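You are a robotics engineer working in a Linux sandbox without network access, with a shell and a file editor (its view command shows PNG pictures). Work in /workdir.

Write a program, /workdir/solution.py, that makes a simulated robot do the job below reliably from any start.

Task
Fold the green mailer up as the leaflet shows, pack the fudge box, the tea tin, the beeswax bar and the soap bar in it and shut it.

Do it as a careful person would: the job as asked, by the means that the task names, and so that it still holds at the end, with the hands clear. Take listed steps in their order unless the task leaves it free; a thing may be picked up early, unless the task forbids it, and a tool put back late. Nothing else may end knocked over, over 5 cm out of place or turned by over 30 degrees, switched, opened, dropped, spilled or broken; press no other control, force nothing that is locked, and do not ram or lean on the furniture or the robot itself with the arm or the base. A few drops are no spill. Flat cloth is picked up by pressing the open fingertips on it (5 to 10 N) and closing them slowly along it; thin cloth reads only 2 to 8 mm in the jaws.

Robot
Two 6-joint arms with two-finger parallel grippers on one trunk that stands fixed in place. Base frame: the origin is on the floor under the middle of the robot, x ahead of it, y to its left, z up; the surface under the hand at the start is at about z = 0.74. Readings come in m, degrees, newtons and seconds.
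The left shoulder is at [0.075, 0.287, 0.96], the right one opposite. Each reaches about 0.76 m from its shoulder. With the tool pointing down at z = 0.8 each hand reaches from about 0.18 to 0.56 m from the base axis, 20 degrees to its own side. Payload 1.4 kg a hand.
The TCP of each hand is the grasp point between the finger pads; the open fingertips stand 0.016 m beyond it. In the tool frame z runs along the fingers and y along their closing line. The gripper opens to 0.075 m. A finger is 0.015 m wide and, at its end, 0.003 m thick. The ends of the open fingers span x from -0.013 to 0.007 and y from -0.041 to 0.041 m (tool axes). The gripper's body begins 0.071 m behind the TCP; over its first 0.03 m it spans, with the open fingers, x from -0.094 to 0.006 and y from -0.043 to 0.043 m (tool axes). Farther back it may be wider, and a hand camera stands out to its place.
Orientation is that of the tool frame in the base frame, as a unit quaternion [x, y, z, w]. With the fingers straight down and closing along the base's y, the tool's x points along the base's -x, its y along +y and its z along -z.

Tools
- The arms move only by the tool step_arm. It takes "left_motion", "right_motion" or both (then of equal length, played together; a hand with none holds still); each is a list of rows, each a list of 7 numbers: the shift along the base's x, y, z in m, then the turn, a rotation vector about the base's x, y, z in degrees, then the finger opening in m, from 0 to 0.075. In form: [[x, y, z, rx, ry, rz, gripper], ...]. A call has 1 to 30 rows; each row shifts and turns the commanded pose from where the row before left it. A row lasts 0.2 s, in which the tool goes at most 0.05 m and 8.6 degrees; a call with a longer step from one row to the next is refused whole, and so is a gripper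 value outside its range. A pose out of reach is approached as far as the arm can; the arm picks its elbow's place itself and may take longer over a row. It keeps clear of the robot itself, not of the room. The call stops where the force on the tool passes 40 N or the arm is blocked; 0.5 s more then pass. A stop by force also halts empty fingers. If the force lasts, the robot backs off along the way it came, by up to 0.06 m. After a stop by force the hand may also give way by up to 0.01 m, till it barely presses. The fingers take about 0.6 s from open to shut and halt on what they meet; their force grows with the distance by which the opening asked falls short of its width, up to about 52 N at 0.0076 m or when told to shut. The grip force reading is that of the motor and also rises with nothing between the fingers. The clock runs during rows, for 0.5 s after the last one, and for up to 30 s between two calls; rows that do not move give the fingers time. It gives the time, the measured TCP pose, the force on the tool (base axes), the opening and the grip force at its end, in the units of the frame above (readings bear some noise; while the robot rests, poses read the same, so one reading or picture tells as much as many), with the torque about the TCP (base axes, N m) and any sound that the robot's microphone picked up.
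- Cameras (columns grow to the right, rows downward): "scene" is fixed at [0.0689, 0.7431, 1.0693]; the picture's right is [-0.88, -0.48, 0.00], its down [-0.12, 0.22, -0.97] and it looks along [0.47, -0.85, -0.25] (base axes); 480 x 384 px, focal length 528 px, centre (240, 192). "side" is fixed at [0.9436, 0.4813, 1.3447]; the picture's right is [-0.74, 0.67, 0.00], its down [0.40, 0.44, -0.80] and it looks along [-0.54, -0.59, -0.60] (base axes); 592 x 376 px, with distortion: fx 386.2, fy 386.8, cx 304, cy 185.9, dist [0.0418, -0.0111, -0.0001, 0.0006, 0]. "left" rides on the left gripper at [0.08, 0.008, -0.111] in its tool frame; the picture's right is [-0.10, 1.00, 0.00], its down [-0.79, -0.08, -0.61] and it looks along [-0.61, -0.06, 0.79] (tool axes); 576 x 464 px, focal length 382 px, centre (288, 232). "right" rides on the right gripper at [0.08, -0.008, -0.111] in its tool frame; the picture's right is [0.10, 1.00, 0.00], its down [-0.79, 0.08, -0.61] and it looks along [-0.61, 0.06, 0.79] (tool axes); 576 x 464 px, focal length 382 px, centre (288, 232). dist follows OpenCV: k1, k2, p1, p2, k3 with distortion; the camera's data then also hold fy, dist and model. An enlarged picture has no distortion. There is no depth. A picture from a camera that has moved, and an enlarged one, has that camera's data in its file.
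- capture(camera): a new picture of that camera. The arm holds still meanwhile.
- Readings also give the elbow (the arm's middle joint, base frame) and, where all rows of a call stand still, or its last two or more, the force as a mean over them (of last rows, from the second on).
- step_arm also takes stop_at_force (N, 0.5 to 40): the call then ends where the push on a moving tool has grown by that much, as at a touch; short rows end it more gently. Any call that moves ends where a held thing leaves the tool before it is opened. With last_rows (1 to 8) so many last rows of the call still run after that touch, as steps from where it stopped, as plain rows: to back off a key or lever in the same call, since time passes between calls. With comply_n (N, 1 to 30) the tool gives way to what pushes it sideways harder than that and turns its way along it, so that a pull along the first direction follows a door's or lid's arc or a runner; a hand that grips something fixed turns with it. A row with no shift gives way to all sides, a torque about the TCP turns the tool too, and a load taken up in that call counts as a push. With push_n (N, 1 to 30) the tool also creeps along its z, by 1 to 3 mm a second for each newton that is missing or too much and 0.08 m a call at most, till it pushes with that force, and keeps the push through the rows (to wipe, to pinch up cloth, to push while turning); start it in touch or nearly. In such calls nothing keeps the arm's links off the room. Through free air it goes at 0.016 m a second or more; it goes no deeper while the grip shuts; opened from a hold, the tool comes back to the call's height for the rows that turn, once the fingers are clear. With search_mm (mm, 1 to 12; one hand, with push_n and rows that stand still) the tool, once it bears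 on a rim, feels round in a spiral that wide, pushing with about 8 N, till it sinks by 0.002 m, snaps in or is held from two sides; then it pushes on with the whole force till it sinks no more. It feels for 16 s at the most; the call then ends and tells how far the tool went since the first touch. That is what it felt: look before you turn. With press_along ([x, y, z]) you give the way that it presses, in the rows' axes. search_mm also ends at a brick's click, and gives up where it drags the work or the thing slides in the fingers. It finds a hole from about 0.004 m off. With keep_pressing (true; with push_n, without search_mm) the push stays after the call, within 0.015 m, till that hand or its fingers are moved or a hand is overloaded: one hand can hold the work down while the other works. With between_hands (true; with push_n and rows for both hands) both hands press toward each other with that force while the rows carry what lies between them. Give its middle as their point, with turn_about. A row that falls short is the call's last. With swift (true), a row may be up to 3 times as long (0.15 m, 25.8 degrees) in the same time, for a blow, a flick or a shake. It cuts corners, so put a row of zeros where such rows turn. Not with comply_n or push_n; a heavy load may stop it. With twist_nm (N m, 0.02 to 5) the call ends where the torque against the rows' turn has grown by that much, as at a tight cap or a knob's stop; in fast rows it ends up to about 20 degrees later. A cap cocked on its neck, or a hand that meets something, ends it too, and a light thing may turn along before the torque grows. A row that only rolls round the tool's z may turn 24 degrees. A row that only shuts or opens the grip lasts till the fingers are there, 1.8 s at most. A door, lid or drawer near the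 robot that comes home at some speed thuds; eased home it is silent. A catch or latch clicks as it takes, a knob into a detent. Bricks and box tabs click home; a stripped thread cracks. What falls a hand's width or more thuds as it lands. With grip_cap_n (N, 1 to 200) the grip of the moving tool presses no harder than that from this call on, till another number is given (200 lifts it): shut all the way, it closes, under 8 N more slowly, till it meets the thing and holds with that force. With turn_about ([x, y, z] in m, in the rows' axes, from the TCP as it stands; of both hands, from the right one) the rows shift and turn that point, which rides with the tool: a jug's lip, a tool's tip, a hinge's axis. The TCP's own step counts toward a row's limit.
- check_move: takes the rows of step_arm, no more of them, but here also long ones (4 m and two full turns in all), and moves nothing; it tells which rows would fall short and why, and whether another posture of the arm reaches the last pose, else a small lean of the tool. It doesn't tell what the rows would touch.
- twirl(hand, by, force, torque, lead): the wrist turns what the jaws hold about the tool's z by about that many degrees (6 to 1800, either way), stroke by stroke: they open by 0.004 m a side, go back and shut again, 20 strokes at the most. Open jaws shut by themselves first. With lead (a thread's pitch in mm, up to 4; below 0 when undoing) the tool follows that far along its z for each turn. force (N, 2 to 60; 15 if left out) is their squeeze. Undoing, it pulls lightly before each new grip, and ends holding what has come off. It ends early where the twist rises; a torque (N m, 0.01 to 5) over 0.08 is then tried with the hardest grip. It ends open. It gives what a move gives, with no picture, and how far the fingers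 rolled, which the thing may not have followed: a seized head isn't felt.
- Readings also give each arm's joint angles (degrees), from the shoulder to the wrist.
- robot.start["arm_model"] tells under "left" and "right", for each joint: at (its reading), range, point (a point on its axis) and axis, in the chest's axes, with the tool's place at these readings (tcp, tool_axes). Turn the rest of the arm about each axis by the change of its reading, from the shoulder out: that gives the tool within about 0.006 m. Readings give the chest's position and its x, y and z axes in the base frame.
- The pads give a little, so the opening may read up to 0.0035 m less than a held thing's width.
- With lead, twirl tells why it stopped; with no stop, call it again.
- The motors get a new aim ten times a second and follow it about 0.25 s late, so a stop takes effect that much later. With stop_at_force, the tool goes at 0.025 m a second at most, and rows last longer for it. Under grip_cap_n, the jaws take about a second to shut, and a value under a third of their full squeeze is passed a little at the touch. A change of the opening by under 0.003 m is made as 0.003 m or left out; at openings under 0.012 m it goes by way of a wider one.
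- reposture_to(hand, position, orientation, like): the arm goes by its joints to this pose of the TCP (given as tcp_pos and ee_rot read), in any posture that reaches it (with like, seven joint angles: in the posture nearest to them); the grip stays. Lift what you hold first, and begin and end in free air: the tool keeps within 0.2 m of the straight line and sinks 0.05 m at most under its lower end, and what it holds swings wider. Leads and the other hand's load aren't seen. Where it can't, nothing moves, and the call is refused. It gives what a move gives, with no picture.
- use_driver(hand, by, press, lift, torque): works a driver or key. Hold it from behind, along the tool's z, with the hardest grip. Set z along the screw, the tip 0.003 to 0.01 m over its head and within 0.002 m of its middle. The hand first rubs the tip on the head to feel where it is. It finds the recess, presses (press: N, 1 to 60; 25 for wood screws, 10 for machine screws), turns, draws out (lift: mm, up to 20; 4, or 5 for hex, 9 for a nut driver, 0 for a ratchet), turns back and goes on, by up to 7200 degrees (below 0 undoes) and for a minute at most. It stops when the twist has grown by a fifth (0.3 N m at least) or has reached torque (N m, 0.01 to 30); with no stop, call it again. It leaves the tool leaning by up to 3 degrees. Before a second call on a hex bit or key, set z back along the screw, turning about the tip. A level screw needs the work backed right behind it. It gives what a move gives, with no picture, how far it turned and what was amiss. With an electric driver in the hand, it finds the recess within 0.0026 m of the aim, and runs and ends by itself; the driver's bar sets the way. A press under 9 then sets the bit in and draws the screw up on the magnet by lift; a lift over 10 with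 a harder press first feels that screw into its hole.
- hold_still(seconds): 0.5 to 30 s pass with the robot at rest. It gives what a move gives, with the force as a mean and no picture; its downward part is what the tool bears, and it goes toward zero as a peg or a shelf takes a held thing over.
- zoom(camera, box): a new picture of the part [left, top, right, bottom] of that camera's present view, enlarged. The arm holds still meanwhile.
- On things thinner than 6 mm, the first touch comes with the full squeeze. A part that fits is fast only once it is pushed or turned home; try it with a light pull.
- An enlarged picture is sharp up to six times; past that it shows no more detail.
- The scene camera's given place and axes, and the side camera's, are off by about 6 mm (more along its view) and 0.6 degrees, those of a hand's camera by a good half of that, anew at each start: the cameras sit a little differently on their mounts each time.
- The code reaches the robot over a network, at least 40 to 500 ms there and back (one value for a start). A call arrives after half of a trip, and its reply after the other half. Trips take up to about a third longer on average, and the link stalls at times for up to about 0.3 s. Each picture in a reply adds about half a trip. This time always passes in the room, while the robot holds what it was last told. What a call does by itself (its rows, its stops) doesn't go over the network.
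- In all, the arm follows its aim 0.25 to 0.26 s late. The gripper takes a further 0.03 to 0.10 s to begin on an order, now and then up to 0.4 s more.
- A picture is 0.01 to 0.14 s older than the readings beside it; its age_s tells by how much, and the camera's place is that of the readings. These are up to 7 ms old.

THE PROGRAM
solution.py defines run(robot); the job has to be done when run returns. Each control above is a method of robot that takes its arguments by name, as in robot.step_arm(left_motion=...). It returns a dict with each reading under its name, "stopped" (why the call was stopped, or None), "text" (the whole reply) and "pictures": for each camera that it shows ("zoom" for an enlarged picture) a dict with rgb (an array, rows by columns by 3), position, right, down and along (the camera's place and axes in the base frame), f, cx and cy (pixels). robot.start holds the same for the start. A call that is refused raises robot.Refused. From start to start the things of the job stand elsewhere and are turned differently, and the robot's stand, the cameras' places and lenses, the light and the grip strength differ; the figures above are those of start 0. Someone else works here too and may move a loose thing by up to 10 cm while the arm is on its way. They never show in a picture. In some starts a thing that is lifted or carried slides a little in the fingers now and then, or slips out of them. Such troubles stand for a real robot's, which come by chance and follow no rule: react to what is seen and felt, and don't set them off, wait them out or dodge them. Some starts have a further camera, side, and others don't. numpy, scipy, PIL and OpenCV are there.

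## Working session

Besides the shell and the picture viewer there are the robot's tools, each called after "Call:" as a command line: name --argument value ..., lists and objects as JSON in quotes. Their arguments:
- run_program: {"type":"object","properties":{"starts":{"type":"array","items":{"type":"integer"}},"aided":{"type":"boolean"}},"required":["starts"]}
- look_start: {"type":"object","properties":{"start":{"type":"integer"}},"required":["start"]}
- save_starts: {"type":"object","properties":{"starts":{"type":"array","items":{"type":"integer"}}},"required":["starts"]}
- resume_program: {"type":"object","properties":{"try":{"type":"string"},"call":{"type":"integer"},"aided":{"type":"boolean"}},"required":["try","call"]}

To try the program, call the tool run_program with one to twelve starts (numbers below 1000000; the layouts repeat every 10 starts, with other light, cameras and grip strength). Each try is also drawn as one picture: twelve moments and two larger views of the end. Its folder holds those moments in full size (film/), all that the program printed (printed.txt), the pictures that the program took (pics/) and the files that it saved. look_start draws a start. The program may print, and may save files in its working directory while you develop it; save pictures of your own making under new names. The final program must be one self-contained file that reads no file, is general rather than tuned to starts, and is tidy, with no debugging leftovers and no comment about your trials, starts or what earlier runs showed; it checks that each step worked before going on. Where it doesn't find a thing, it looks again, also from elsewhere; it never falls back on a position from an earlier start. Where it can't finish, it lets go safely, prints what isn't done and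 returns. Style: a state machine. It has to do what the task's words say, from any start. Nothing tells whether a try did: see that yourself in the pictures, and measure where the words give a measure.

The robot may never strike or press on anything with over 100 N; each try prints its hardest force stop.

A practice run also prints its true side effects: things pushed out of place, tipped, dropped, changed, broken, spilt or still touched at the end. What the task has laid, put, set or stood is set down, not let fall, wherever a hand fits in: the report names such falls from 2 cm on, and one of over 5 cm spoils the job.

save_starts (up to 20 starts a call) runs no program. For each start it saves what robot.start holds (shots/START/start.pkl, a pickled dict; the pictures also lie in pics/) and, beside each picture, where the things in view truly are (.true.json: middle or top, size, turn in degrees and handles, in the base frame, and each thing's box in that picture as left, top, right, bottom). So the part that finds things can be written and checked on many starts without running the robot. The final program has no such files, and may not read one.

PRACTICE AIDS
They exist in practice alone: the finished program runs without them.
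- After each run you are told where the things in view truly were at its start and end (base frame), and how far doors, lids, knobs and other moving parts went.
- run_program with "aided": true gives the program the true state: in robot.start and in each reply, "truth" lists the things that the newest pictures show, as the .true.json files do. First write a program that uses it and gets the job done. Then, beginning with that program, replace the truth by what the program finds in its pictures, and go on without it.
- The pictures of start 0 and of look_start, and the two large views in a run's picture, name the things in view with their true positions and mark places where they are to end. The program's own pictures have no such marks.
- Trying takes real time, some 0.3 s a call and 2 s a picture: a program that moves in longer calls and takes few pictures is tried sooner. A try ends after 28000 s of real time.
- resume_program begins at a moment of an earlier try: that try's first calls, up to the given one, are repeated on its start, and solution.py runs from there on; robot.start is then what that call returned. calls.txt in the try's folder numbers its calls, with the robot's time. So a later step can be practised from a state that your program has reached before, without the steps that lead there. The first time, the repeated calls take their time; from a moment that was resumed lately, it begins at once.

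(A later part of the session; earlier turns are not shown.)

```bash
cd /workdir/dev; cat d_vision.py f_calib.py g_place.py
```

```text
# ---------------------------------------------------------------- seeing

def camera_frame(picture):
    return Frame(picture["position"], orthonormal(np.c_[picture["right"], picture["down"], picture["along"]]))


class View:
    """A picture, the camera's place, and how well that place is known (m, radians)."""

    def __init__(self, picture, frame, spread):
        self.rgb, self.f, self.centre = picture["rgb"], picture["f"], vec(picture["cx"], picture["cy"])
        self.frame, self.spread = frame, np.repeat(spread, 3)
        self.hidden = np.zeros(self.rgb.shape[:2], np.uint8)
        colours = self.rgb.astype(np.float32)
        self.green = cv2.GaussianBlur(colours[..., 1] - np.maximum(colours[..., 0], colours[..., 2]), (0, 0), 0.7)

    def project(self, points):
        local = self.frame.inverse() @ points
        return local[..., :2] / np.maximum(local[..., 2:], 0.005) * self.f + self.centre

    def on_plane(self, pixels, height):
        rays = np.c_[(np.atleast_2d(pixels) - self.centre) / self.f, np.ones(len(np.atleast_2d(pixels)))] @ self.frame.axes.T
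        return self.frame.origin + rays * (height - self.frame.origin[2]) / np.minimum(rays[:, 2:], -1e-3)

    def sample(self, image, points):
        """The image's values at a grid of points in the room, and where they are in sight."""
        x, y = np.float32(np.moveaxis(self.project(points) - 0.5, -1, 0))
        seen = cv2.remap(1 - self.hidden, x, y, cv2.INTER_NEAREST) > 0
        return cv2.remap(image, x, y, cv2.INTER_LINEAR), seen

    def hide(self, hulls, margin):
        mask = np.zeros_like(self.hidden)
        for hull in hulls:
            if ((self.frame.inverse() @ hull)[:, 2] > 0.005).any():
                cv2.fillConvexPoly(mask, cv2.convexHull(np.int32(np.clip(self.project(hull), -9999, 9999))), 1)
        self.hidden |= cv2.dilate(mask, cv2.getStructuringElement(cv2.MORPH_ELLIPSE, (2 * margin + 1,) * 2))

    @cached_property
    def green_edges(self):
        """Points where green ends, with the directions that lead out of it."""
        box = np.ones((7, 7), np.uint8)
        high, low = cv2.dilate(self.green, box), cv2.erode(self.green, box)
        excess = self.green - (high + np.minimum(low, 0)) / 2
        inside = np.uint8((excess > 0) & (high > 12) & (self.green > 3))
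        rim = inside > cv2.erode(inside, cv2.getStructuringElement(cv2.MORPH_CROSS, (3, 3)))
        rim &= (low < 0.3 * high) & (self.hidden == 0)
        y, x = np.nonzero(rim[3:-3, 3:-3])
        y, x = y + 3, x + 3
        slope = np.c_[cv2.Sobel(self.green, cv2.CV_32F, 1, 0)[y, x], cv2.Sobel(self.green, cv2.CV_32F, 0, 1)[y, x]] / 8
        steep = np.linalg.norm(slope, axis=1) + 1e-6
        out = -slope / steep[:, None]
        return np.c_[x, y] + 0.5 + out * np.clip(excess[y, x] / steep, -1, 1.2)[:, None], out


COARSE = (30, 20, 12, 8, 5, 3, 2, 1.5, 1, 1, 1)
FINE = COARSE[3:]


def edge_terms(view, mailer, scale):
    """Match a view's green edges with the mailer's: weights, misses and their slopes by each unknown."""
    pixels, normals = view.green_edges
    points, outward, tangent, owner = mailer.visible_edges(view.frame.origin)
    spots = view.project(points)
    along = view.project(points + 1e-4 * tangent) - spots
    length = np.linalg.norm(along, axis=1, keepdims=True) + 1e-12
    across = along[:, ::-1] * [-1, 1] / length
    across *= np.sign(((view.project(points + 1e-4 * outward) - spots) * across).sum(1))[:, None]
    stress = 2 * max(scale, 5)
    k = cKDTree(np.c_[spots, across * stress]).query(np.c_[pixels, normals * stress])[1]
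    points, across, offset = points[k], across[k], pixels - spots[k]
    miss = (offset * across).sum(1)
    aside = np.maximum(np.abs((offset * along[k] / length[k]).sum(1)) - length[k, 0] * PATTERN.SPACING / 2e-4, 0)
    weight = ((normals * across).sum(1) > 0.7) / (1 + (miss ** 2 + aside ** 2) / (1.5 * scale) ** 2) ** 2
    local = view.frame.inverse() @ points
    depth = np.maximum(local[:, 2:], 0.005)
    slope = np.c_[across / depth, -(across * local[:, :2]).sum(1, keepdims=True) / depth ** 2] @ view.frame.axes.T * view.f
    creases = [np.cross(f.axes @ axis, points - f @ crease)
               for f, axis, crease in zip(mailer.panels(), PATTERN.axis, PATTERN.crease)]
    by_angles = np.einsum("kni,ni->nk", np.array(creases), slope) * PATTERN.moves_with[owner[k]]
    by_mailer = np.c_[slope, np.cross(points - mailer.frame.origin, slope), by_angles]
    return weight, miss, by_mailer, -np.c_[slope, np.cross(points - view.frame.origin, slope)]


def fit(views, mailer, place=(1e-6,) * 6, creases=None, scales=FINE):
    """Adjust the mailer and the views' cameras, each within its spread, till the edges agree.

    Returns the mailer, the share of edges explained in each view, and the information matrix.
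    """
    first, frames, names = mailer, [v.frame for v in views], PATTERN.names
    own = 6 + len(names)
    spread = np.r_[place, np.radians([(creases or {}).get(n, 1e-4) for n in names]), *[v.spread for v in views]]
    for scale in scales:
        information, shares = np.zeros((len(spread),) * 2), []
        pull = -np.r_[mailer.frame.minus(first.frame), np.radians([mailer.angles[n] - first.angles[n] for n in names]),
                      *[v.frame.minus(f) for v, f in zip(views, frames)]] / spread ** 2
        for i, view in enumerate(views):
            weight, miss, by_mailer, by_camera = edge_terms(view, mailer, scale)
            shares.append(weight.sum() / max(len(weight), 100))
            columns = np.r_[:own, own + 6 * i:own + 6 * i + 6]
            slopes = np.c_[by_mailer, by_camera]
            weighted = slopes.T * weight / (8 * scale ** 2)
            information[np.ix_(columns, columns)] += weighted @ slopes
            pull[columns] += weighted @ miss
        step = spread * np.linalg.solve(information * spread * spread[:, None] + np.eye(len(spread)), pull * spread)
        mailer = Mailer(mailer.frame.nudged(step[:6]),
                        {n: mailer.angles[n] + d for n, d in zip(names, np.degrees(step[6:own]))})
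        for view, nudge in zip(views, step[own:].reshape(-1, 6)):
            view.frame = view.frame.nudged(nudge)
    return mailer, shares, information


def refit(views, mailer, doubts=(), rocking=False):
    """Fit the mailer anew, trying several angles for the creases in doubt; also the share of edges explained."""
    frames = [view.frame for view in views]
    place = (0.015, 0.015, 0.01, 0.1, 0.02, 0.1) if rocking else (0.015, 0.015, 0.0005, 0.003, 0.003, 0.1)
    creases = {name: 15 if name in doubts else 4 for name in PATTERN.names[1:]}

    def attempt(guess):
        for view, frame in zip(views, frames):
            view.frame = frame
        found, shares, _ = fit(views, guess, place, creases, COARSE)
        return found, np.mean(shares)

    best = attempt(mailer)
    for name in doubts:
        others = [attempt(best[0].bent({name: mailer.angles[name] + step})) for step in (-50, -25, 25)]
        best = max(best, *others, key=lambda result: result[1])
    return attempt(best[0])


def table_grid(cell):
    """Points of the table's plane in front of the robot; rows run along y."""
    x, y = np.meshgrid(np.arange(-0.1, 1.0, cell), np.arange(-0.75, 0.75, cell))
    return np.stack([x, y, np.full_like(x, TABLE + CARD)], -1)


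def search_blank(views):
    """The flat blank's rough place, and the share of it that the views bear out."""
    cell = 0.005
    grid = table_grid(cell)
    votes, counts = np.zeros(grid.shape[:2], np.float32), 1e-6
    for view in views:
        colours = view.rgb.astype(np.float32)
        wood = colours[..., 0] - colours[..., 2] > 0.15 * colours[..., 0] + 8
        vote, seen = view.sample(np.where(view.green > 10, 1, np.where(wood, -1, 0)).astype(np.float32), grid)
        votes, counts = votes + vote * seen, counts + np.abs(vote) * seen
    votes = np.float32(votes / np.maximum(counts, 1))
    offsets = np.stack(np.meshgrid(*[np.arange(-70, 71) * cell] * 2), -1)
    best = (-np.inf, None)
    for yaw in range(-180, 180, 3):
        shape = np.float32(PATTERN.panel_at(offsets @ turn(Z, yaw)[:2, :2]) >= 0)
        _, score, _, (column, row) = cv2.minMaxLoc(cv2.filter2D(votes, -1, shape / shape.sum(), borderType=cv2.BORDER_CONSTANT))
        if score > best[0]:
            best = (score, Frame((*grid[row, column, :2], TABLE), turn(Z, yaw)))
    return Mailer(best[1]), best[0]


def fingertip_marks(gap):
    return np.array([(0.0055, side * (gap / 2 + 0.0012), 0) for side in (1, -1)])


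def find_fingertips(view, expected):
    """The pixels of the two fingertips' ends, or None where they do not stand out."""
    light, found = view.rgb.max(2).astype(np.float32), []
    for x, y in np.int32(expected):
        patch = cv2.resize(light[y - 32:y + 40, x - 32:x + 32], None, fx=4, fy=4, interpolation=cv2.INTER_LINEAR)
        dark, bright = np.percentile(patch, 4), np.percentile(patch, 55)
        solid = cv2.morphologyEx(np.uint8(patch < (dark + bright) / 2), cv2.MORPH_OPEN, np.ones((9, 9), np.uint8))
        _, labels, stats, _ = cv2.connectedComponentsWithStats(solid)
        if bright < dark + 50 or len(stats) < 2:
            return None
        rows, columns = np.nonzero(labels == 1 + np.argmax(stats[1:, cv2.CC_STAT_AREA]))
        end = columns[rows < rows.min() + 12]
        if rows.min() < 4 or np.ptp(end) > 56:
            return None
        found.append((x - 32 + (end.mean() + 0.5) / 4, y - 32 + rows.min() / 4))
    return np.array(found)


# ---------------------------------------------------------------- learning the arms' errors

class Survey:
    """Views of the flat blank, from which the errors of the arms and the fixed cameras are found."""
    SCATTER = np.r_[[0.0004] * 3, [0.0015] * 3]
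    FIXED_SPREAD = np.r_[[0.007] * 3, np.radians([0.6] * 3)]

    def __init__(self, rig):
        self.rig, self.places, self.sights = rig, [], []
        self.tips = {name: [] for name in SIDE}

    def begin(self, mailer):
        """The blank lies in a new place from here on."""
        self.places.append(mailer.frame)

    def add(self, name, view, scales=COARSE):
        """Find a view's camera from the blank in it; tells whether that worked."""
        if name in SIDE:
            arm = self.rig.arms[name]
            tips = find_fingertips(view, view.project(arm.tip @ fingertip_marks(view.gap)))
            if tips is not None:
                self.tips[name].append((view.gap, (tips - view.centre) / view.f))
        view.spread = np.repeat([0.02, 0.06], 3)
        _, (share,), information = fit([view], Mailer(self.places[-1]), scales=scales)
        if share < (0.5 if name in SIDE else 0.25):
            return False
        covariance = np.linalg.inv(information[-6:, -6:] + np.eye(6)) + np.diag(self.SCATTER ** 2)
        root = np.linalg.cholesky(np.linalg.inv(covariance)).T
        posture = (view.q, view.lag, self.rig.arms[name].gravity(view.q)) if name in SIDE else None
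        self.sights.append((name, len(self.places) - 1, self.places[-1].inverse() @ view.frame, root, posture))
        return True

    def count(self, name):
        return sum(sight[0] == name for sight in self.sights)

    def misses(self, name, error, places):
        """How far one camera's sights are from what the error terms predict, in spreads."""
        arm, rows = self.rig.arms.get(name), []
        if arm:
            mount = arm.true_mount(error)
            rows.append(error / ERROR_SPREAD)
            if self.tips[name]:
                gap, seen = (np.median(values, 0) for values in zip(*self.tips[name]))
                local = mount.inverse() @ fingertip_marks(gap)
                rows.append((local[:, :2] / local[:, 2:] - seen).ravel() / 0.0015)
        else:
            frame = camera_frame(self.rig.fixed[name]).nudged(error)
            rows.append(error / self.FIXED_SPREAD)
        for camera, place, relative, root, posture in self.sights:
            if camera == name:
                if arm:
                    frame = arm.true_tip(posture[0], posture[1], error, posture[2]) @ mount
                miss = root @ frame.minus(places[place] @ relative)
                rows.append(miss / (1 + miss @ miss / 40) ** 0.25)
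        return np.concatenate(rows)

    def solve(self):
        """Find all errors and the blank's places together; returns the blank's last place."""
        rig = self.rig
        for _ in range(4):
            errors = {name: arm.error for name, arm in rig.arms.items()} | rig.corrections
            shared = 3 * len(self.places)
            size = shared + sum(map(len, errors.values()))
            normal, pull, at = np.diag([1 / 0.1 ** 2] * shared + [0.0] * (size - shared)), np.zeros(size), shared
            spans = {}
            for name, error in errors.items():
                def misses(step, name=name, error=error):
                    return self.misses(name, error + step[shared:], self.moved(step[:shared]))
                now = misses(np.zeros(shared + len(error)))
                slopes = np.array([misses(step) - now for step in np.eye(shared + len(error)) * 1e-6]) / 1e-6
                spans[name] = np.r_[at:at + len(error)]
                columns, at = np.r_[:shared, spans[name]], at + len(error)
                normal[np.ix_(columns, columns)] += slopes @ slopes.T
                pull[columns] -= slopes @ now
            step = np.linalg.solve(normal, pull)
            self.places = self.moved(step[:shared])
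            for name, error in errors.items():
                error += step[spans[name]]
            if np.abs(step).max() < 3e-4:
                break
        return Mailer(self.places[-1])

    def moved(self, steps):
        return [place.nudged(vec(x, y, 0, 0, 0, a)) for place, (x, y, a) in zip(self.places, steps.reshape(-1, 3))]


# ---------------------------------------------------------------- shoving the blank into place
# Points of the table's plane are complex numbers here, and so are turns.

CENTROID, GYRATION = 0.0666j, 0.18
# Places on the blank's right half where a finger can push (mm), and the way each edge faces (degrees).
PUSH_SPOTS = [(35, -129.5, -90), (85, -129.5, -90), (135, -125, -87), (166.5, -98, 0), (210, -62.5, -87), (238.5, 0, 0),
              (210, 62.5, 87), (166.5, 98, 0), (143, 174, -29), (150.3, 210, 0), (130, 241.2, 70.5), (92, 283, 0),
              (15, 315.8, 90), (55, 315.8, 90)]


def flat(point):
    return point[..., 0] + 1j * point[..., 1]


def upright(point, height):
    return vec(point.real, point.imag, height)


class Shover:
    """Plans pushes on the flat blank's edges. Each push turns the blank about a fixed centre."""

    def __init__(self, rig):
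        self.rig = rig
        rows = []
        for x, y, facing in PUSH_SPOTS + [(-x, y, 180 - facing) for x, y, facing in PUSH_SPOTS]:
            spot, inward = (x + 1j * y) * MM, -np.exp(1j * np.radians(facing))
            for slant in (-12, 0, 12):
                force = inward * np.exp(1j * np.radians(slant))
                rate = ((spot - CENTROID).conjugate() * force).imag / GYRATION ** 2 + 1e-6
                pivot = CENTROID + 1j * force / rate
                for length in (0.014, 0.02, 0.03, 0.045, 0.07, 0.1, 0.14):
                    rows.append((spot, inward, pivot, np.sign(rate) * length / abs(spot - pivot)))
        self.spot, self.inward, self.pivot, angle = np.array(rows).T
        self.angle = angle.real
        self.hull = flat(cv2.convexHull(np.float32(PATTERN.edge))[:, 0])

    def after(self, place, facing, share, pushes=slice(None)):
        """Where the blank lies, and how it is turned, after a share of the pushes."""
        spin = np.exp(1j * self.angle[pushes] * share)
        return place + facing * self.pivot[pushes] * (1 - spin), facing * spin

    def plan(self, frame, target, obstacles):
        """The first of the few pushes that bring the blank nearest to the target."""
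        place, facing = np.array([flat(frame.origin)]), np.array([flat(frame.axes[:, 0])])
        extent = (place + facing * self.hull).real
        near, far = min(extent.min() - 0.003, 0.16), max(extent.max() + 0.003, target.origin[0] + 0.335)
        shoulders = np.array([flat(arm.points[0]) for arm in self.rig.arms.values()])
        first, best = None, (np.inf, None)
        for depth in range(5):
            allowed = np.abs(self.angle) < 0.7
            for share in (0, 0.5, 1):
                places, facings = self.after(place[:, None], facing[:, None], share)
                finger = places + facings * self.spot
                reach = np.abs(finger[..., None] - shoulders).min(-1)
                extent = (places[..., None] + facings[..., None] * self.hull).real
                allowed = allowed & (finger.real > target.origin[0] - 0.04) & (reach < 0.53) & (extent.min(-1) > near)
                allowed &= (extent.max(-1) < far) & (places.real > min(target.origin[0] - 0.02, frame.origin[0] - 0.003))
            cost = (np.abs(places - flat(target.origin)) + 0.25 * np.abs(np.angle(facings / flat(target.axes[:, 0]))))
            for obstacle in obstacles:
                local = (obstacle - places) / facings
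                cost += 0.1 * np.clip(1 - PATTERN.distance(np.stack([local.real, local.imag], -1)) / 0.06, 0, 1)
            cost = np.where(allowed, cost, np.inf).ravel()
            order = np.argsort(cost)[:min(3000, allowed.sum())]
            cells = np.c_[places.real.ravel()[order] / 0.012, places.imag.ravel()[order] / 0.012, np.angle(facings.ravel()[order]) / 0.08]
            order = order[np.sort(np.unique(cells.round(), axis=0, return_index=True)[1])[:60]]
            if not len(order):
                break
            first = order if first is None else first[order // len(self.angle)]
            place, facing = places.ravel()[order], facings.ravel()[order]
            best = min(best, (cost[order[0]] + 0.008 * depth, first[0]))
        if best[1] is None:
            raise Trouble("no edge of the blank can be reached")
        return best[1]

    def shove(self, frame, push):
        """Carry out a push; returns the arm and where the blank should now lie."""
        rig, poses = self.rig, [self.after(flat(frame.origin), flat(frame.axes[:, 0]), share, push) for share in np.linspace(0, 1, 5)]
        place, facing = poses[2]
        middle = upright(place + facing * self.spot[push], TABLE)
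        arm = min(rig.arms.values(), key=lambda arm: np.linalg.norm(arm.points[0] - middle))
        along = 1j * self.inward[push]
        along *= np.sign((facing * along / flat(middle - arm.points[0])).real)

        def finger(pose, back, height):
            point = upright(pose[0] + pose[1] * (self.spot[push] - back * self.inward[push]), TABLE + height)
            return arm.outreach(Frame(point, aim(np.angle(pose[1] * along, deg=True))))

        rig.move({arm: [Stop(finger(poses[0], 0.014, 0.08), SHUT), Stop(finger(poses[0], 0.014, 0.012))]}, 0.2)
        rig.settle(arm, within=0.002)
        rig.move({arm: [Stop(finger(poses[0], 0.014, 0), force=-2 * Z)]
                  + [Stop(finger(pose, -0.001, 0), force=-2 * Z) for pose in poses]
                  + [Stop(finger(poses[-1], -0.001, 0), force=-2 * Z), Stop(finger(poses[-1], 0.012, 0.01))]}, 0.06, rest=0)
        rig.move({arm: Stop(finger(poses[-1], 0.012, 0.08))}, 0.2, rest=0)
        return arm, Frame(upright(poses[-1][0], TABLE), turn(Z, np.angle(poses[-1][1], deg=True)))
```

```bash
cd /workdir/dev; cat x_tmp.py z_dev.py zz_check.py zz_dry.py zzz_wrap.py e4.py e6.py lib.py; cat /tmp/c5.py /tmp/c6.py /tmp/c1.py
```

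```text
class Job: pass
def park(arm): return Stop(Frame((0.3,arm.side*0.36,0.975),aim(0,5)),OPEN)
def snap(rig,M,name,cams=('scene','side'),pts=None):
    pts=np.array([(x,y,z) for x in (-.2,.2) for y in (-.13,.15) for z in (0,.13)]) if pts is None else np.array(pts)
    for n in cams:
        v=rig.look(rig.arms[n]) if n in SIDE else rig.watch(n,M@pts)
        cv2.imwrite(f's_{name}_{n}.png',v.rgb[...,::-1])
def at(M,x,y,z,hd,lean=0,bank=0,grip=None,f=(0,0,0)):
    return Stop(M@Frame((x*MM,y*MM,z*MM),aim(90+hd,lean,bank)),grip,M.axes@vec(*f))
def one(stop,side,gap):
    """Use the finger on tool-y side `side` as the reference point."""
    return Stop(stop.frame@Frame((0,-side*gap/2,0)),gap,stop.load[:3])
def fin(arm,M,side,gap): return ((M.inverse()@arm.tip)@vec(0,side*gap/2,0))*1000
def truthM(spy,off=(-0.0047,0.0034,-0.2)):
    m,A=true_mailer(spy); return Frame((m['centre'][0]+off[0],m['centre'][1]+off[1],TABLE),turn(Z,m['yaw']+off[2]))
def survey_frames(arm,mailer):
    s=arm.side; out=[]
    for hd,lean,bank,h,dx,dy in [(-45,-10,0,.18,0,0),(-90,0,15,.12,-.04,.08),(-125,10,-15,.08,0,-.04),(-70,25,-10,.1,.05,0),(-10,15,20,.08,-.04,-.06),(30,0,-15,.1,.02,.08),(0,-15,0,.07,-.05,.1),(-60,0,-25,.07,.06,.1)]:
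        A=aim(s*hd,lean,s*bank); d=A@vec(-0.36,0,0.93); c=vec(*(mailer.frame.origin[:2]+[dx,s*dy]),TABLE)
        off=A@arm.mount.origin; eye=c+d*(h+off[2])/d[2]; f=Frame(eye-off,A)
        for k in range(12):
            if arm.slack(f)>3 and f.origin[0]<0.56: out.append(f); break
            f=f.shifted(0.015*unit((vec(0.3,s*0.15,0)-f.origin)*[1,1,0]))
    return out
def tm(spy,job,old=None):
    """Mailer from truth, in the robot's own frame."""
    m,A=true_mailer(spy); o=job.off
    job.angles=getattr(job,'angles',{})|A
    return Mailer(Frame((m['centre'][0]+o[0],m['centre'][1]+o[1],TABLE),turn(Z,m['yaw']+o[2])),job.angles)
def resume(path,robot):
    job,spy=load(path,robot)
    if not hasattr(job,'off'):
        m,A=true_mailer(spy); f=job.mailer.frame; job.off=(f.origin[0]-m['centre'][0],f.origin[1]-m['centre'][1],f.yaw-m['yaw'])
    rig=job.rig
    for a in rig.arms.values():
        if not hasattr(a,'load'): a.load=np.zeros(6)
    def go(ways,v=0.06,tag='',**k):
        rig.move(ways,v,**k); m=tm(spy,job)
        T(spy,str(tag)+' '+' ; '.join(state(a,m.frame)+f" F {-m.frame.axes.T@spy.last[a.name+'_ft_force']} P {m.frame.axes.T@a.push}" for a in ways)); return m
    return job,spy,rig,rig.left,rig.right,go
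def lifter(m,name,s,r,th,b,hd,lean,gap,back=0,up=0,f=(0,0),down=0,off=0):
    base,F=m.flap(name,0),m.flap(name,th); A=base.axes@turn(X,-b); p=F@vec(s*MM,(r+back)*MM,-CARD/2)+up*MM*Z
    T_=A@aim(hd,lean); corner=T_[:,0]*0.006*np.sign(lean)
    return Stop(Frame(p-A[:,1]*gap/2-corner+off,T_),gap,F.axes@vec(0,-f[0],f[1])-down*Z)
def pinch(m,name,s,r,th,hd,lean,grip=None,f=(0,0,0)):
    return Stop(m.flap(name,th)@Frame((s*MM,r*MM,0),turn(X,-90)@aim(hd,lean)),grip,f)
def probe(spy,arm,frames):
    rows=[]; last=arm.sent
    for f in frames:
        st=(f@TIP.inverse()).minus(last@TIP.inverse()); last=f; rows.append([*map(float,st[:3]),*map(float,np.degrees(st[3:])),arm.grip])
    return spy.robot.check_move(**{arm.name+'_motion':rows})
def hand(m,name,s,r,th,b,hd,lean,gap,side=1,up=0,f=(0,0),down=0,off=0):
    """side=1: outer finger's inner tip edge on the flap's outer face; 0: centred."""
    base,F=m.flap(name,0),m.flap(name,th); A=base.axes@turn(X,-b); T_=A@aim(hd,lean)
    p=F@vec(s*MM,r*MM,-side*CARD/2)+up*MM*Z
    return Stop(Frame(p-side*A[:,1]*gap/2-abs(side)*T_[:,0]*0.006*np.sign(lean)+off,T_),gap,F.axes@vec(0,-f[0],f[1])-down*Z)
def holder(arm,M,u,v,z,hd,lean,bank,push=0):
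    A=aim(90+hd,lean,bank)
    return Stop(M@Frame(vec(u,v,z)*MM-A[:,0]*0.006*np.sign(lean),A),0,-push*Z)
def hold(rig,arm,M,u,v,hd,lean,bank,push=22,via=70):
    h=lambda z,p=0:holder(arm,M,u,v,z,hd,lean,bank,p)
    rig.move({arm:[h(via),h(12)]},0.2); rig.settle(arm,within=.003)
    rig.move({arm:[h(3,3),h(3,push)]},0.06)
def unhold(rig,arm,up=0.05):
    g=arm.goal; rig.move({arm:[Stop(g),Stop(g.shifted(.01*Z))]},0.08,rest=0); rig.move({arm:Stop(g.shifted(up*Z))},0.2,rest=0)
def fr_lift(rig,go,arm,m,name,s,r,hd,lean,Fr,angles,Ft,b=20,gap=.05,via=70,v=.06):
    off=np.zeros(3); m=m.bent({name:0})
    lf=lambda th,dr=0,**k:hand(m,name,s,r+dr,th,b,hd,lean,gap,off=off,**k)
    rig.move({arm:[lf(0,7,up=via),lf(0,7,up=20),lf(0,7,up=8)]},0.15); rig.settle(arm,within=.002)
    rig.move({arm:[lf(0,7,down=2)]},0.03); off=(arm.tip.origin-arm.goal.origin)*Z
    rig.move({arm:[lf(0,-4,down=2),lf(0,-4,f=(3,0),down=3)]},0.04); off=off+arm.tip.origin-lf(0).frame.origin; P('off',off*1000)
    go({arm:[lf(0,f=(Fr,0),down=4)]},0.04)
    for part in angles: mm=go({arm:[lf(a,f=(Fr,Ft*min(1,a/12))) for a in part]},v)
    a=part[-1]
    return go({arm:[lf(a,f=(0,0)),lf(a,10)]},v)
def tipzoom(rig,arm,name,w=40):
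    c=arm.true_mount(arm.error).inverse()@np.array([(0,s*arm.gap/2,0) for s in (1,-1)])
    low=np.argmin((arm.tip@np.array([(0,s*arm.gap/2,0) for s in (1,-1)]))[:,2])
    x,y=c[low,:2]/c[low,2]*382+[288,232]
    r=rig.robot.zoom(camera=arm.name,box=[int(x-w),int(y-w*.8),int(x+w),int(y+w*.8)])['pictures']['zoom']
    cv2.imwrite(f'z_{name}.png',r['rgb'][...,::-1])
def tilted(m,a,front=0):
    """The floor raised about the back crease, with the back wall flat."""
    return Mailer(m.frame@swing(vec(0,BACK_Y,CARD/2),X,-a),m.angles|{'back':a,'front':front})
def vlift(m,a,u,lean,b,yaw,gap,dr=0,up=0,f=(0,0),down=0,off=0):
    mm=tilted(m,a,min(a,15)*0.4); F=mm.flap('front'); p=F@vec(-u*MM,(63+dr)*MM,-CARD/2)+up*MM*Z
    rad=unit(p-m.frame@vec(u*MM,BACK_Y,0)); tan=np.cross(F.axes[:,0],rad)
    A=m.flap('front',0).axes@turn(Z,yaw)@turn(X,-b); T_=A@aim(0,lean)
    return Stop(Frame(p-A[:,1]*gap/2-T_[:,0]*0.006*np.sign(lean)+off,T_),gap,-f[0]*rad+f[1]*tan-down*Z)

def lookout(arm): return Stop(Frame((0.33,arm.side*0.27,0.975),aim(-arm.side*70,14)),OPEN)
def see(job,spy,m,creases,cams=('left','right'),rock=False,name=None,place=(.01,.1)):
    rig=job.rig; vs=[rig.look(rig.arms[n]) if n in SIDE else rig.watch(n,m.corners()) for n in cams]; t0=time.process_time()
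    cr={n:3 for n in PATTERN.names}|creases
    m,sh,inf=fit(vs,m,(place[0],place[0],.01 if rock else .0005,.1 if rock else .003,.1 if rock else .003,place[1]),cr,scales=COARSE)
    A=true_mailer(spy)[1]; job.mailer=m
    P('see',m.frame.origin*1000,f'{m.frame.yaw:.1f} tilt {np.degrees(np.arccos(m.frame.axes[2,2])):.1f}',np.round(sh,2).tolist(),' '.join(f"{k.replace('right ','R').replace('left ','L')}={v:.0f}"+(f"({A[k]:.0f})" if k in A else '') for k,v in m.angles.items() if abs(v)>2.5 or abs(A.get(k,0))>2.5),f'{time.process_time()-t0:.1f}s'); T(spy,'   true')
    if name:
        for v,n in zip(vs,cams): overlay(v,m,f'o_{name}_{n}')
    return m
def level(m):
    f=m.frame; c=f@vec(0,BACK_Y,0); A=turn(Z,f.yaw); return Mailer(Frame(vec(c[0],c[1],TABLE)-A@vec(0,BACK_Y,0),A),m.angles)
def bend(m,name,s,r,th,hd,lean,grip,moment=0,down=0,via=None):
    """Pinch pose on a flap at angle th, exerting a moment about its crease and a push at the crease."""
    F=m.flap(name,th); G=F if via is None else m.bent({name:th}).flap(via)
    f=G@Frame((s*MM,r*MM,0),turn(X,-90)@aim(hd,lean)); ax=F.axes[:,0]; d=F.origin-f.origin; d=d-ax*(d@ax)
    return Stop(f,grip,-down*Z,moment*ax+np.cross(d,-down*Z))


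# ---------------------------------------------------------------- development aids
import pickle, os, time, traceback
np.set_printoptions(precision=1, suppress=True, linewidth=200)
LOG = open('log.txt', 'w')
def P(*a): print(*[np.round(x, 2) if isinstance(x, float) else x for x in a], file=LOG, flush=True)
class Spy:
    def __init__(s, robot, n=0): s.robot, s.n, s.start, s.Refused, s.truth, s.last = robot, n, robot.start, robot.Refused, robot.start.get('truth'), robot.start
    def __getattr__(s, name):
        def call(**k):
            r = getattr(s.robot, name)(**k); s.n += 1; s.last = r
            if 'truth' in r: s.truth = r['truth']
            extra = [l for l in r['text'].split('\n') if not l.startswith(('left_', 'right_', 'time_s', 'chest', 'truth')) and 'joints allow' not in l]
            if extra and name not in ('zoom', 'capture'): P('   [%d]' % s.n, ' | '.join(extra)[:400])
            return r
        return call
def true_mailer(spy):
    T = {t['name']: t for t in spy.truth}; m = T['green mailer']
    A = {}
    for n, t in T.items():
        if 'now' in t: A[n[13:].replace('lid wing', 'wing').replace('wall top', 'top').replace(' wall', '').replace(' flap', '')] = t['now']
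    return m, A
def T(spy, tag=''):
    if spy.truth:
        m, A = true_mailer(spy); P('[%d]' % spy.n, tag, [round(c*1000) for c in m['centre']], m['yaw'], m['tilt'] or '', ' '.join(f"{k.replace('right ','R').replace('left ','L')}={v:.0f}" for k, v in A.items() if abs(v) > 1.5))
def overlay(view, mailer, name):
    im = view.rgb.copy(); im[view.hidden > 0] = im[view.hidden > 0] * 0.8 + 30
    for x, y in view.project(mailer.visible_edges(view.frame.origin)[0]):
        if abs(x) < 2000 and abs(y) < 2000: cv2.circle(im, (int(x), int(y)), 0, (255, 0, 255), -1)
    cv2.imwrite(name + '.png', im[..., ::-1])
def dump(job, spy, name):
    r = job.rig.robot; job.rig.robot = None
    pickle.dump((spy.n, flatten(job)), open(name + '.pkl', 'wb')); job.rig.robot = r
    P('checkpoint', name, 'call', spy.n)
import io
class _Pk(pickle.Pickler):
    def persistent_id(s, o):
        if isinstance(o, type) and globals().get(o.__name__) is o and o.__module__ == Frame.__module__: return o.__name__
    def reducer_override(s, o):
        if type(o).__module__ == Frame.__module__ and globals().get(type(o).__name__) is type(o): return object.__new__, (type(o),), o.__dict__
        return NotImplemented
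class _Un(pickle.Unpickler):
    def persistent_load(s, n): return globals()[n]
def flatten(o): b = io.BytesIO(); _Pk(b).dump(o); return b.getvalue()
def load(path, robot=None):
    import glob
    n, b = pickle.load(open(glob.glob('/workdir/runs/' + path + '.pkl')[0], 'rb')); job = _Un(io.BytesIO(b)).load()
    if robot is None: return job
    spy = job.rig.robot = Spy(robot, n); return job, spy
def state(arm, M=None):
    t, g = arm.tip, arm.goal
    if M is not None: t, g = M.inverse() @ t, M.inverse() @ g
    return f'{arm.name[0]} at {t.origin * 1000} miss {t.minus(g)[:3] * 1000} r{np.degrees(np.linalg.norm(t.minus(g)[3:])):.0f} g{arm.gap * 1000:.1f}'
VERB=[True]
_move=Rig.move
def _logged(rig, ways, *a, **k):
    _move(rig, ways, *a, **k); spy=rig.robot
    if VERB[0] and getattr(spy,'folder',None):
        M=spy.folder.mailer.rocked(0).frame
        T(spy,' ; '.join(state(a,M)+(f" P {M.axes.T@a.push}" if a.load.any() else '') for a in ways))
Rig.move=_logged
_refit=refit
def refit(views,mailer,*a,**k):
    t0=time.process_time(); m,sh=_refit(views,mailer,*a,**k); spy=SPY[0]
    A=true_mailer(spy)[1] if spy.truth else {}
    P('see',m.frame.origin*1000,f'{m.frame.yaw:.1f} tilt {np.degrees(np.arccos(m.frame.axes[2,2])):.1f} sh {sh:.2f}',' '.join(f"{k.replace('right ','R').replace('left ','L')}={v:.0f}"+(f"({A[k]:.0f})" if k in A else '') for k,v in m.angles.items() if abs(v)>2.5 or abs(A.get(k,0))>2.5),f'{time.process_time()-t0:.1f}s')
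    for i,v in enumerate(views): overlay(v,m,f'o_{spy.n}_{i}')
    return m,sh
SPY=[None]
def begin(path,robot):
    job,spy,rig,L,R,go=resume(path,robot); SPY[0]=spy
    if not hasattr(job,'folder'): job.folder=Folder(rig,job.mailer)
    spy.folder=job.folder
    return job,spy,rig,L,R,job.folder
exec(open('/workdir/dev/lib.py').read()); exec(open('/workdir/dev/x_tmp.py').read())
class Rb: pass
_r=Rb(); _r.start=pickle.load(open('/workdir/shots/0/start.pkl','rb')); rig=Rig(_r); L,R=rig.left,rig.right
def _box(lo,hi,d=.006):
    g=np.stack(np.meshgrid(*[np.linspace(a,b,max(2,int((b-a)/d)+1)) for a,b in zip(lo,hi)]),-1).reshape(-1,3)
    return g[(np.isclose(g,lo)|np.isclose(g,hi)).any(1)]
def _cyl(x,r,z0,z1): return np.array([(x+r*np.cos(a),r*np.sin(a),z) for a in np.linspace(0,6.28,20) for z in np.arange(z0,z1,.008)])
_parts={'rail':_box((-.096,-.05,-.106),(.008,.05,-.074)),'motor':_cyl(-.044,.028,-.16,-.106),
 'stalk':_box((-.016,-.004,-.131),(.075,.004,-.123)),'cam':_box((.072,-.024,-.149),(.108,.024,-.113))}
_zs=np.r_[0:.02:.002,.02:.09:.005]
import functools
@functools.lru_cache(None)
def fing(gap):
    back=np.interp(_zs,[0,.018,.046,.066,.088],[-.006,-.022,-.05,-.094,-.094]); th=np.interp(_zs,[0,.018,.046,.066,.088],[.0025,.006,.012,.022,.022])
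    return np.array([(x,s*(gap/2+y),-z) for z,b,t in zip(_zs,back,th) for x in np.linspace(b,.006,int((.006-b)/.005)+2) for y in (0,t) for s in (1,-1)])
_g=np.stack(np.meshgrid(np.arange(-.25,.25,.002),np.arange(-.14,.32,.002)),-1).reshape(-1,2); _o=PATTERN.panel_at(_g)
_trees=[cKDTree(np.c_[_g[_o==k],np.full((_o==k).sum(),CARD/2)]) for k in range(len(PATTERN.names))]
_caps=np.array([(-1,-3,-13,9,4,28,45),(23,3,73,42,-3,153,33),(-2,0,193,40,0,215,54),(74,-1,-6,57,-1,12,30),(-22,4,43,72,0,19,29),(3,1,-9,-5,4,15,33),(-82,-50,-85,-82,50,-85,17),(-12,-42,-85,-12,42,-85,19),(-48,0,-148,-48,0,-110,27),(85,0,-131,95,0,-131,22),(-45,10,-66,-2,2,-10,12),(-45,-10,-66,-2,-2,-10,12)])*MM
_capn=['fore','fore2','fore3','j5','l4','wrist','railend','rail','motor','cam','fing','fing']; _link=[0,0,0,1,1,2,3,3,3,3,3,3]; NH=6
def joints(arm,stop):
    if not hasattr(stop,'q'):
        reach=stop.frame.origin-arm.points[0]
        stop.q,miss=arm.angles_for(stop.frame,np.radians([-arm.side*azimuth(reach),40,80,50,90,0]))
        stop.slack=-50-1000*miss if miss>.0005 else np.degrees(min(np.abs(stop.q[:,None]-arm.range).min(),stop.q[2]-np.radians(50)))
    return stop.q
def caps(arm,q,gap=0):
    tip,pts,lines=arm.chain(q); wc=tip@vec(-.0439,0,-.1824)
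    y=lines[3]; z=unit(pts[2]-pts[3]); z=unit(z-y*(z@y)); F=Frame(pts[3],np.c_[np.cross(y,z),y,z])
    z=unit(np.cross(lines[3],lines[4])); z*=np.sign(z@(pts[3]-wc)); W=Frame(wc,np.c_[np.cross(y,z),y,z])
    z=-tip.axes[:,2]; x=lines[4]; fr=[F,W,Frame(wc,np.c_[x,np.cross(z,x),z]),tip]
    out=np.array([fr[k]@c[:6].reshape(2,3) for k,c in zip(_link,_caps)]); out[-2]+=tip.axes[:,1]*gap/2; out[-1]-=tip.axes[:,1]*gap/2
    return out
def segdist(p1,q1,p2,q2):
    d1,d2,r=q1-p1,q2-p2,p1-p2; a=(d1*d1).sum(-1)+1e-12; e=(d2*d2).sum(-1)+1e-12; f=(d2*r).sum(-1); c=(d1*r).sum(-1); b=(d1*d2).sum(-1)
    s=np.clip((b*f-c*e)/(a*e-b*b+1e-15),0,1); t=np.clip((b*s+f)/e,0,1); s=np.clip((b*t-c)/a,0,1)
    return np.linalg.norm(p1+d1*s[...,None]-p2-d2*t[...,None],axis=-1)
def cq(arm,stop):
    q=joints(arm,stop); return q+arm.jacobian(q)[1].T@stop.load/STIFFNESS
def apart(arm,stop,other):
    """(guard distance on commanded poses, true distance) in mm"""
    oa=L if arm is R else R; out=[]
    for f in (cq,joints):
        a,b=caps(arm,f(arm,stop),stop.grip or 0),caps(oa,f(oa,other),other.grip or 0); d=segdist(a[:,None,0],a[:,None,1],b[None,:,0],b[None,:,1])-_caps[:,6,None]-_caps[:,6]
        if f is cq: d[NH:,NH:]=9
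        i,j=np.unravel_index(d.argmin(),d.shape); out.append((round(d.min()*1000),_capn[i]+'/'+_capn[j]))
    return min(out)
def cloud(stop,gap=None,skip=0.0):
    gap=stop.grip if stop.grip is not None else gap or 0; f=fing(round(gap,3)); f=f[f[:,2]<=-skip]
    return {k:stop.frame@v for k,v in ({'finger':f}|_parts).items()}
def check(arm,stop,m,other=None,skip=0.0,lim=15,tag='',quiet=False,ignore=()):
    c=cloud(stop,skip=skip); near=[]; cp=caps(arm,joints(arm,stop))[:NH]
    axis=np.concatenate([np.linspace(a,b,6) for a,b in cp])
    allp=np.vstack([*c.values(),axis]); names=np.r_[np.repeat(list(c),[len(v) for v in c.values()]),np.repeat(_capn[:NH],6)]; rad=np.r_[np.zeros(len(allp)-6*NH),np.repeat(_caps[:NH,6],6)]
    for k,F in enumerate(m.panels()):
        if PATTERN.names[k] in ignore: continue
        loc=F.inverse()@allp; lo,hi=PATTERN.outlines[k].min(0),PATTERN.outlines[k].max(0)
        sel=np.nonzero((np.abs(loc[:,2])<rad+lim*MM+.003)&(loc[:,:2]>lo-lim*MM-rad[:,None]).all(1)&(loc[:,:2]<hi+lim*MM+rad[:,None]).all(1))[0]
        if len(sel):
            d=(_trees[k].query(loc[sel])[0]-rad[sel])*1000-1.5
            if d.min()<lim: near.append((round(d.min()),PATTERN.names[k],str(names[sel[d.argmin()]])))
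    body=(np.hypot(np.maximum(allp[:,0]-.162,0),np.maximum(allp[:,2]-.85,0))-rad).min()*1000
    cc=caps(arm,cq(arm,stop),stop.grip or 0); ax=np.concatenate([np.linspace(a,b,6) for a,b in cc]); body=min(body,(np.hypot(np.maximum(ax[:,0]-.162,0),np.maximum(ax[:,2]-.85,0))-np.repeat(_caps[:,6],6)).min()*1000)
    table=(allp[:,2]-rad)[names!='finger'].min()*1000-740; sl=stop.slack
    q=cq(arm,stop); sl=min(sl,np.degrees(min((q-arm.range[:,0]).min(),(arm.range[:,1]-q).min()))) 
    od=apart(arm,stop,other) if other is not None else (99,'')
    if not quiet: print(f'{str(tag):10s} slack {sl:5.0f} body {body:4.0f} table {table:4.0f} other {od[0]:4.0f} {od[1]}',*[f'{d}:{p}/{n}' for d,p,n in sorted(near)])
    return sl,body,table,od[0],sorted(near)
M0=Frame((.39,0,TABLE),turn(Z,-90))
def margin(arm,stop,m,other=None,skip=.02,ignore=(),slackw=1.5,otherm=15,lim=30):
    sl,body,table,od,near=check(arm,stop,m,other,skip=skip,lim=lim,quiet=True,ignore=ignore)
    return min([sl*slackw,body,table,od-otherm,lim]+[n[0] for n in near[:1]])
def opt(f,lo,hi,n=400,seed=0,x0=None):
    rng=np.random.default_rng(seed); lo,hi=np.array(lo,float),np.array(hi,float)
    pop=[(f(*x),tuple(x)) for x in list(rng.uniform(lo,hi,(n//3,len(lo))))+([np.array(x0,float)] if x0 is not None else [])]
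    for k in range(n-n//3):
        pop.sort(reverse=True); x=np.clip(np.array(pop[int(rng.integers(4))][1])+rng.normal(0,1,len(lo))*(hi-lo)*.13*(1.15-k/(n-n//3)),lo,hi); pop.append((f(*x),tuple(x)))
    s,x=max(pop); return round(s,1),[int(round(v)) for v in x]
exec(open('/workdir/dev/zz_check.py').read())
import sys
class Dry:
    """Offline stand-in for Rig: prints the margins of each move."""
    def __init__(s):
        s.arms={'left':L,'right':R}; s.left,s.right=L,R; s.at={a:Folder.lookout(None,a) for a in (L,R)}; s.sounds=[]; s.cards=True
        for a in (L,R): s.put(a,s.at[a])
    def other(s,a): return R if a is L else L
    def put(s,a,st):
        st=Stop(st.frame,a.grip if st.grip is None else st.grip,*st.load.reshape(2,3)); s.at[a]=st; q=joints(a,st); a.q=a.wanted=a.command=q; a.grip=a.gap=st.grip; return st
    def move(s,ways,speed=0,rest=0,**k):
        ways={a:w if isinstance(w,list) else [w] for a,w in ways.items()}; fr=sys._getframe(1)
        for a,w in ways.items():
            rows=[]
            for i,st in enumerate(w):
                last=s.at[a]; m=getattr(st,'mailer',None) or s.folder.mailer
                mid=Stop(last.frame.blend(st.frame,.5),last.grip if st.grip is None else st.grip,*((last.load+st.load)/2).reshape(2,3))
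                r0=check(a,mid,m,s.at[s.other(a)],quiet=True,lim=0)
                r=check(a,s.put(a,st),m,s.at[s.other(a)],quiet=True,skip=.012,lim=10); rows.append((*np.minimum(r[:4],r0[:4]),r[4]))
            print(f'{fr.f_code.co_name}:{fr.f_lineno} {a.name[0]}',*[f'{n} {min(r[j] for r in rows):.0f}@{np.argmin([r[j] for r in rows])}' for j,n in enumerate(('slack','body','table','other')) if min(r[j] for r in rows)<(15,25,20,40)[j]],
                  *([f'[{i}]'+','.join(f'{d}:{p}/{n}' for d,p,n in r[4][:3]) for i,r in enumerate(rows) if r[4]] if s.cards else []))
    def settle(s,*a,**k): pass
    def grip(s,a,g,**k): a.grip=g
def dry(m):
    rig=Dry(); f=Folder(rig,m); rig.folder=f; f.observe=lambda *a,**k:1.0; return rig,f
_run=run
def run(robot):
    try: _run(robot)
    except Exception: P(" < ".join(l.strip()[19:] for l in traceback.format_exc().split("\n") if l.strip().startswith("File"))[-300:]); P(traceback.format_exc().split("\n")[-2][:200])
def run(robot):
    spy=Spy(robot); job=Job(); rig=job.rig=Rig(spy)
    rig.move({a:park(a) for a in rig.arms.values()},0.2)
    for a in rig.arms.values(): rig.resume(a)
    pts=lambda m:m.frame@np.c_[PATTERN.edge,0*PATTERN.owner]
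    def find():
        vs=[rig.watch('scene')]
        m,score=search_blank(vs); m,sh,_=fit(vs,m,(.02,.02,1e-6,1e-6,1e-6,.2),scales=COARSE); T(spy,f'seen {m.frame.origin*1000} {m.frame.yaw:.1f} {score:.2f} {sh[0]:.2f}'); return m
    sv=job.survey=Survey(rig)
    def survey(m,part):
        sv.begin(m)
        for n in rig.fixed: sv.add(n,rig.watch(n,pts(m)))
        m=sv.solve()
        for arm in rig.arms.values():
            for f in survey_frames(arm,m)[part]:
                rig.move({arm:Stop(f)},0.2,rest=2); rig.settle(arm,within=0.002)
                v=rig.look(arm); f0=v.frame; ok=sv.add(arm.name,v); e=(v.frame@arm.true_mount(arm.error).inverse()).minus(f0@arm.true_mount(arm.error).inverse())
                P('    ',ok,'pred err',e[:3]*1000,np.degrees(e[3:])); m=sv.solve()
            rig.move({arm:park(arm)},0.2)
        P(m.frame.origin*1000,m.frame.yaw); T(spy); return m
    m=survey(find(),slice(0,4))
    sh=Shover(rig); tg=Frame((0.39,-0.0,TABLE),turn(Z,-90))
    for k in range(8):
        e=m.frame.minus(tg)
        if np.linalg.norm(e[:2])<0.015 and abs(e[5])<0.06: break
        p=sh.plan(m.frame,tg,[0.4+0.282j,0.587+0.245j,0.293-0.324j]); arm,f=sh.shove(m.frame,p); P('pred',sh.spot[p],f.origin*1000,f.yaw)
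        rig.move({arm:park(arm)},0.2); m=find()
    job.mailer=survey(m,slice(4,8))
    dump(job,spy,'cal')
def test(f):
    rig=f.rig; L,R=rig.left,rig.right
    m=f.mailer=f.mailer.rocked(0)
    f.hold(L,90,40,90,40,0,15)
    f.fold_front_ear(R)
    rig.move({R:f.lookout(R)},.25)
    f.let_go(L)
    f.hold(L,45,10,90,40,0,19)
    f.lift_side(R)
    f.roll_side(R)
    f.let_go(L)
def run(robot):
    job,spy,rig,L,R,f=begin('042*/f',robot); test(f)
import glob,pickle,json
for f in sorted(glob.glob('/workdir/dev/[a-w]_*.py')): exec(open(f).read())
np.set_printoptions(precision=1,suppress=True,linewidth=200)
exec(open('/workdir/dev/zz_check.py').read())
m=Mailer(Frame((.39,0,TABLE),turn(Z,-90)),{'back':10})
def pin(m,wall,th,e,r,d,lam,hd,g=0,lid=0,name=None):
    name=name or f'right {wall} ear'
    mm=m.bent({wall:th,name:e,'lid':lid}); fl=mm.flap(name)
    return mm,Stop(fl@Frame((r*MM,d*MM,0),turn(X,-90)@turn(Y,lam)@aim(hd)),g,-10*Z)
for hd in (0,180):
  for lam in (25,35,45):
    out=[]
    for th in (10,35,60,90,120,145,162):
        best=max((margin(R,*pin(m,'front',th,e,42,20,lam,hd)[::-1],ignore=('right front ear','front')),-abs(e),e) for e in range(-50,61,10))
        out.append(f'{th}:e{best[2]} {best[0]:.0f}')
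    print('front',hd,lam,*out,sep=' | ')
m=m.bent({'front':86})
for hd in (0,180):
  for lam in (0,15,30,45):
    out=[]
    for th in (15,35,60,90,120,145,162):
        best=max((margin(R,*pin(m,'back',th,e,22,12,lam,hd,name='right wing',lid=min(0,152-th))[::-1],ignore=('right wing','lid')),-abs(e),e) for e in range(-50,61,10))
        out.append(f'{th}:w{best[2]} {best[0]:.0f}')
    print('wing',hd,lam,*out,sep=' | ')
exec(open('/tmp/c5.py').read().split('for hd in')[0])
for th,e in ((0,45),(10,40),(35,40),(60,30),(90,0),(120,-20),(145,-30),(162,-40)):
    mm,st=pin(m.rocked(9 if th==0 else 0),'front',th,e,42,20,38,0); check(R,st,mm,ignore=('right front ear','front'),tag=f'{th} {e}'); print('     ',np.degrees(st.q).round())
m=m.bent({'front':86})
for hd,lam in ((0,22),(180,30)):
  for th,e in ((50,40),(70,25),(90,0),(120,-10),(145,-30),(162,-40)):
    mm,st=pin(m,'back',th,e,22,12,lam,hd,name='right wing',lid=min(0,152-th)); check(R,st,mm,ignore=('right wing','lid'),tag=f'{th} {e}'); print('     ',np.degrees(st.q).round())
print(np.degrees(R.range).T)
exec(open('/workdir/dev/zz_check.py').read())
M=M0; m=Mailer(M)
for hu,hv,hd,hl,hb in ((-20,100,-90,35,5),(-20,105,-90,35,0),(-30,105,-90,35,0),(-30,105,-90,35,-8)):
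  H=holder(L,M,hu,hv,3,hd,hl,hb,25); check(L,H,tilted(m,36,6),skip=.02,tag='hold')
  for u,lean,b in ((30,0,10),(30,20,10),(45,20,10),(30,20,20),(45,15,25)):
    out=[]
    for a in (0,20,35):
      st=vlift(m,a,u,lean,b,0,.05,f=(7,2)); out.append(round(check(R,cmd(R,st),m,cmd(L,H),quiet=True)[3]))
    print('   ',u,lean,b,out,end='')
  print()
for u,lean in ((35,30),(50,30),(60,25)):
    mm=m.bent({'front':118,'back':88}); check(R,hand(mm,'front',-u,24,118,-28,0,lean,.003,side=0),mm,None,skip=.06,tag=f'front {u} {lean}')
    mm=m.bent({'front':55,'back':88}); check(R,hand(mm,'front',-u,24,55,35,0,lean,.05,side=0),mm,None,skip=.06,tag=f'front {u} {lean}')
def wingpush(m,bk,roll,w,lean,u,v,gap=.05,lid=0,wing=0):
    mm=m.bent({'back':bk,'lid':lid,'right wing':wing}); p=mm.panel('right wing')@vec(u*MM,v*MM,0)
    A=m.bent({'back':roll,'lid':0}).flap('right wing',0).axes@turn(X,w-90)
    return mm,Stop(Frame(p-A[:,1]*gap/2,A@aim(180,lean)),gap)
H=holder(L,M,-15,0,3,-90,10,35,30)
for bk,roll,w,lean,u,v,lid,wing in ((15,15,45,20,130,175,0,0),(30,30,35,15,112,160,8,35),(50,55,28,5,112,155,8,28),(70,75,25,-8,112,152,8,25),(90,90,20,-20,112,152,8,20),(105,90,15,-25,112,152,8,15),(118,90,15,-25,112,152,8,15),(118,95,10,-28,112,152,8,15)):
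    mm,st=wingpush(m.bent({'front':36}),bk,roll,w,lean,u,v,.06,lid,wing); check(R,st,mm,H,skip=.04,tag=f'{bk}'); 
check(L,H,mm,skip=.03)
```

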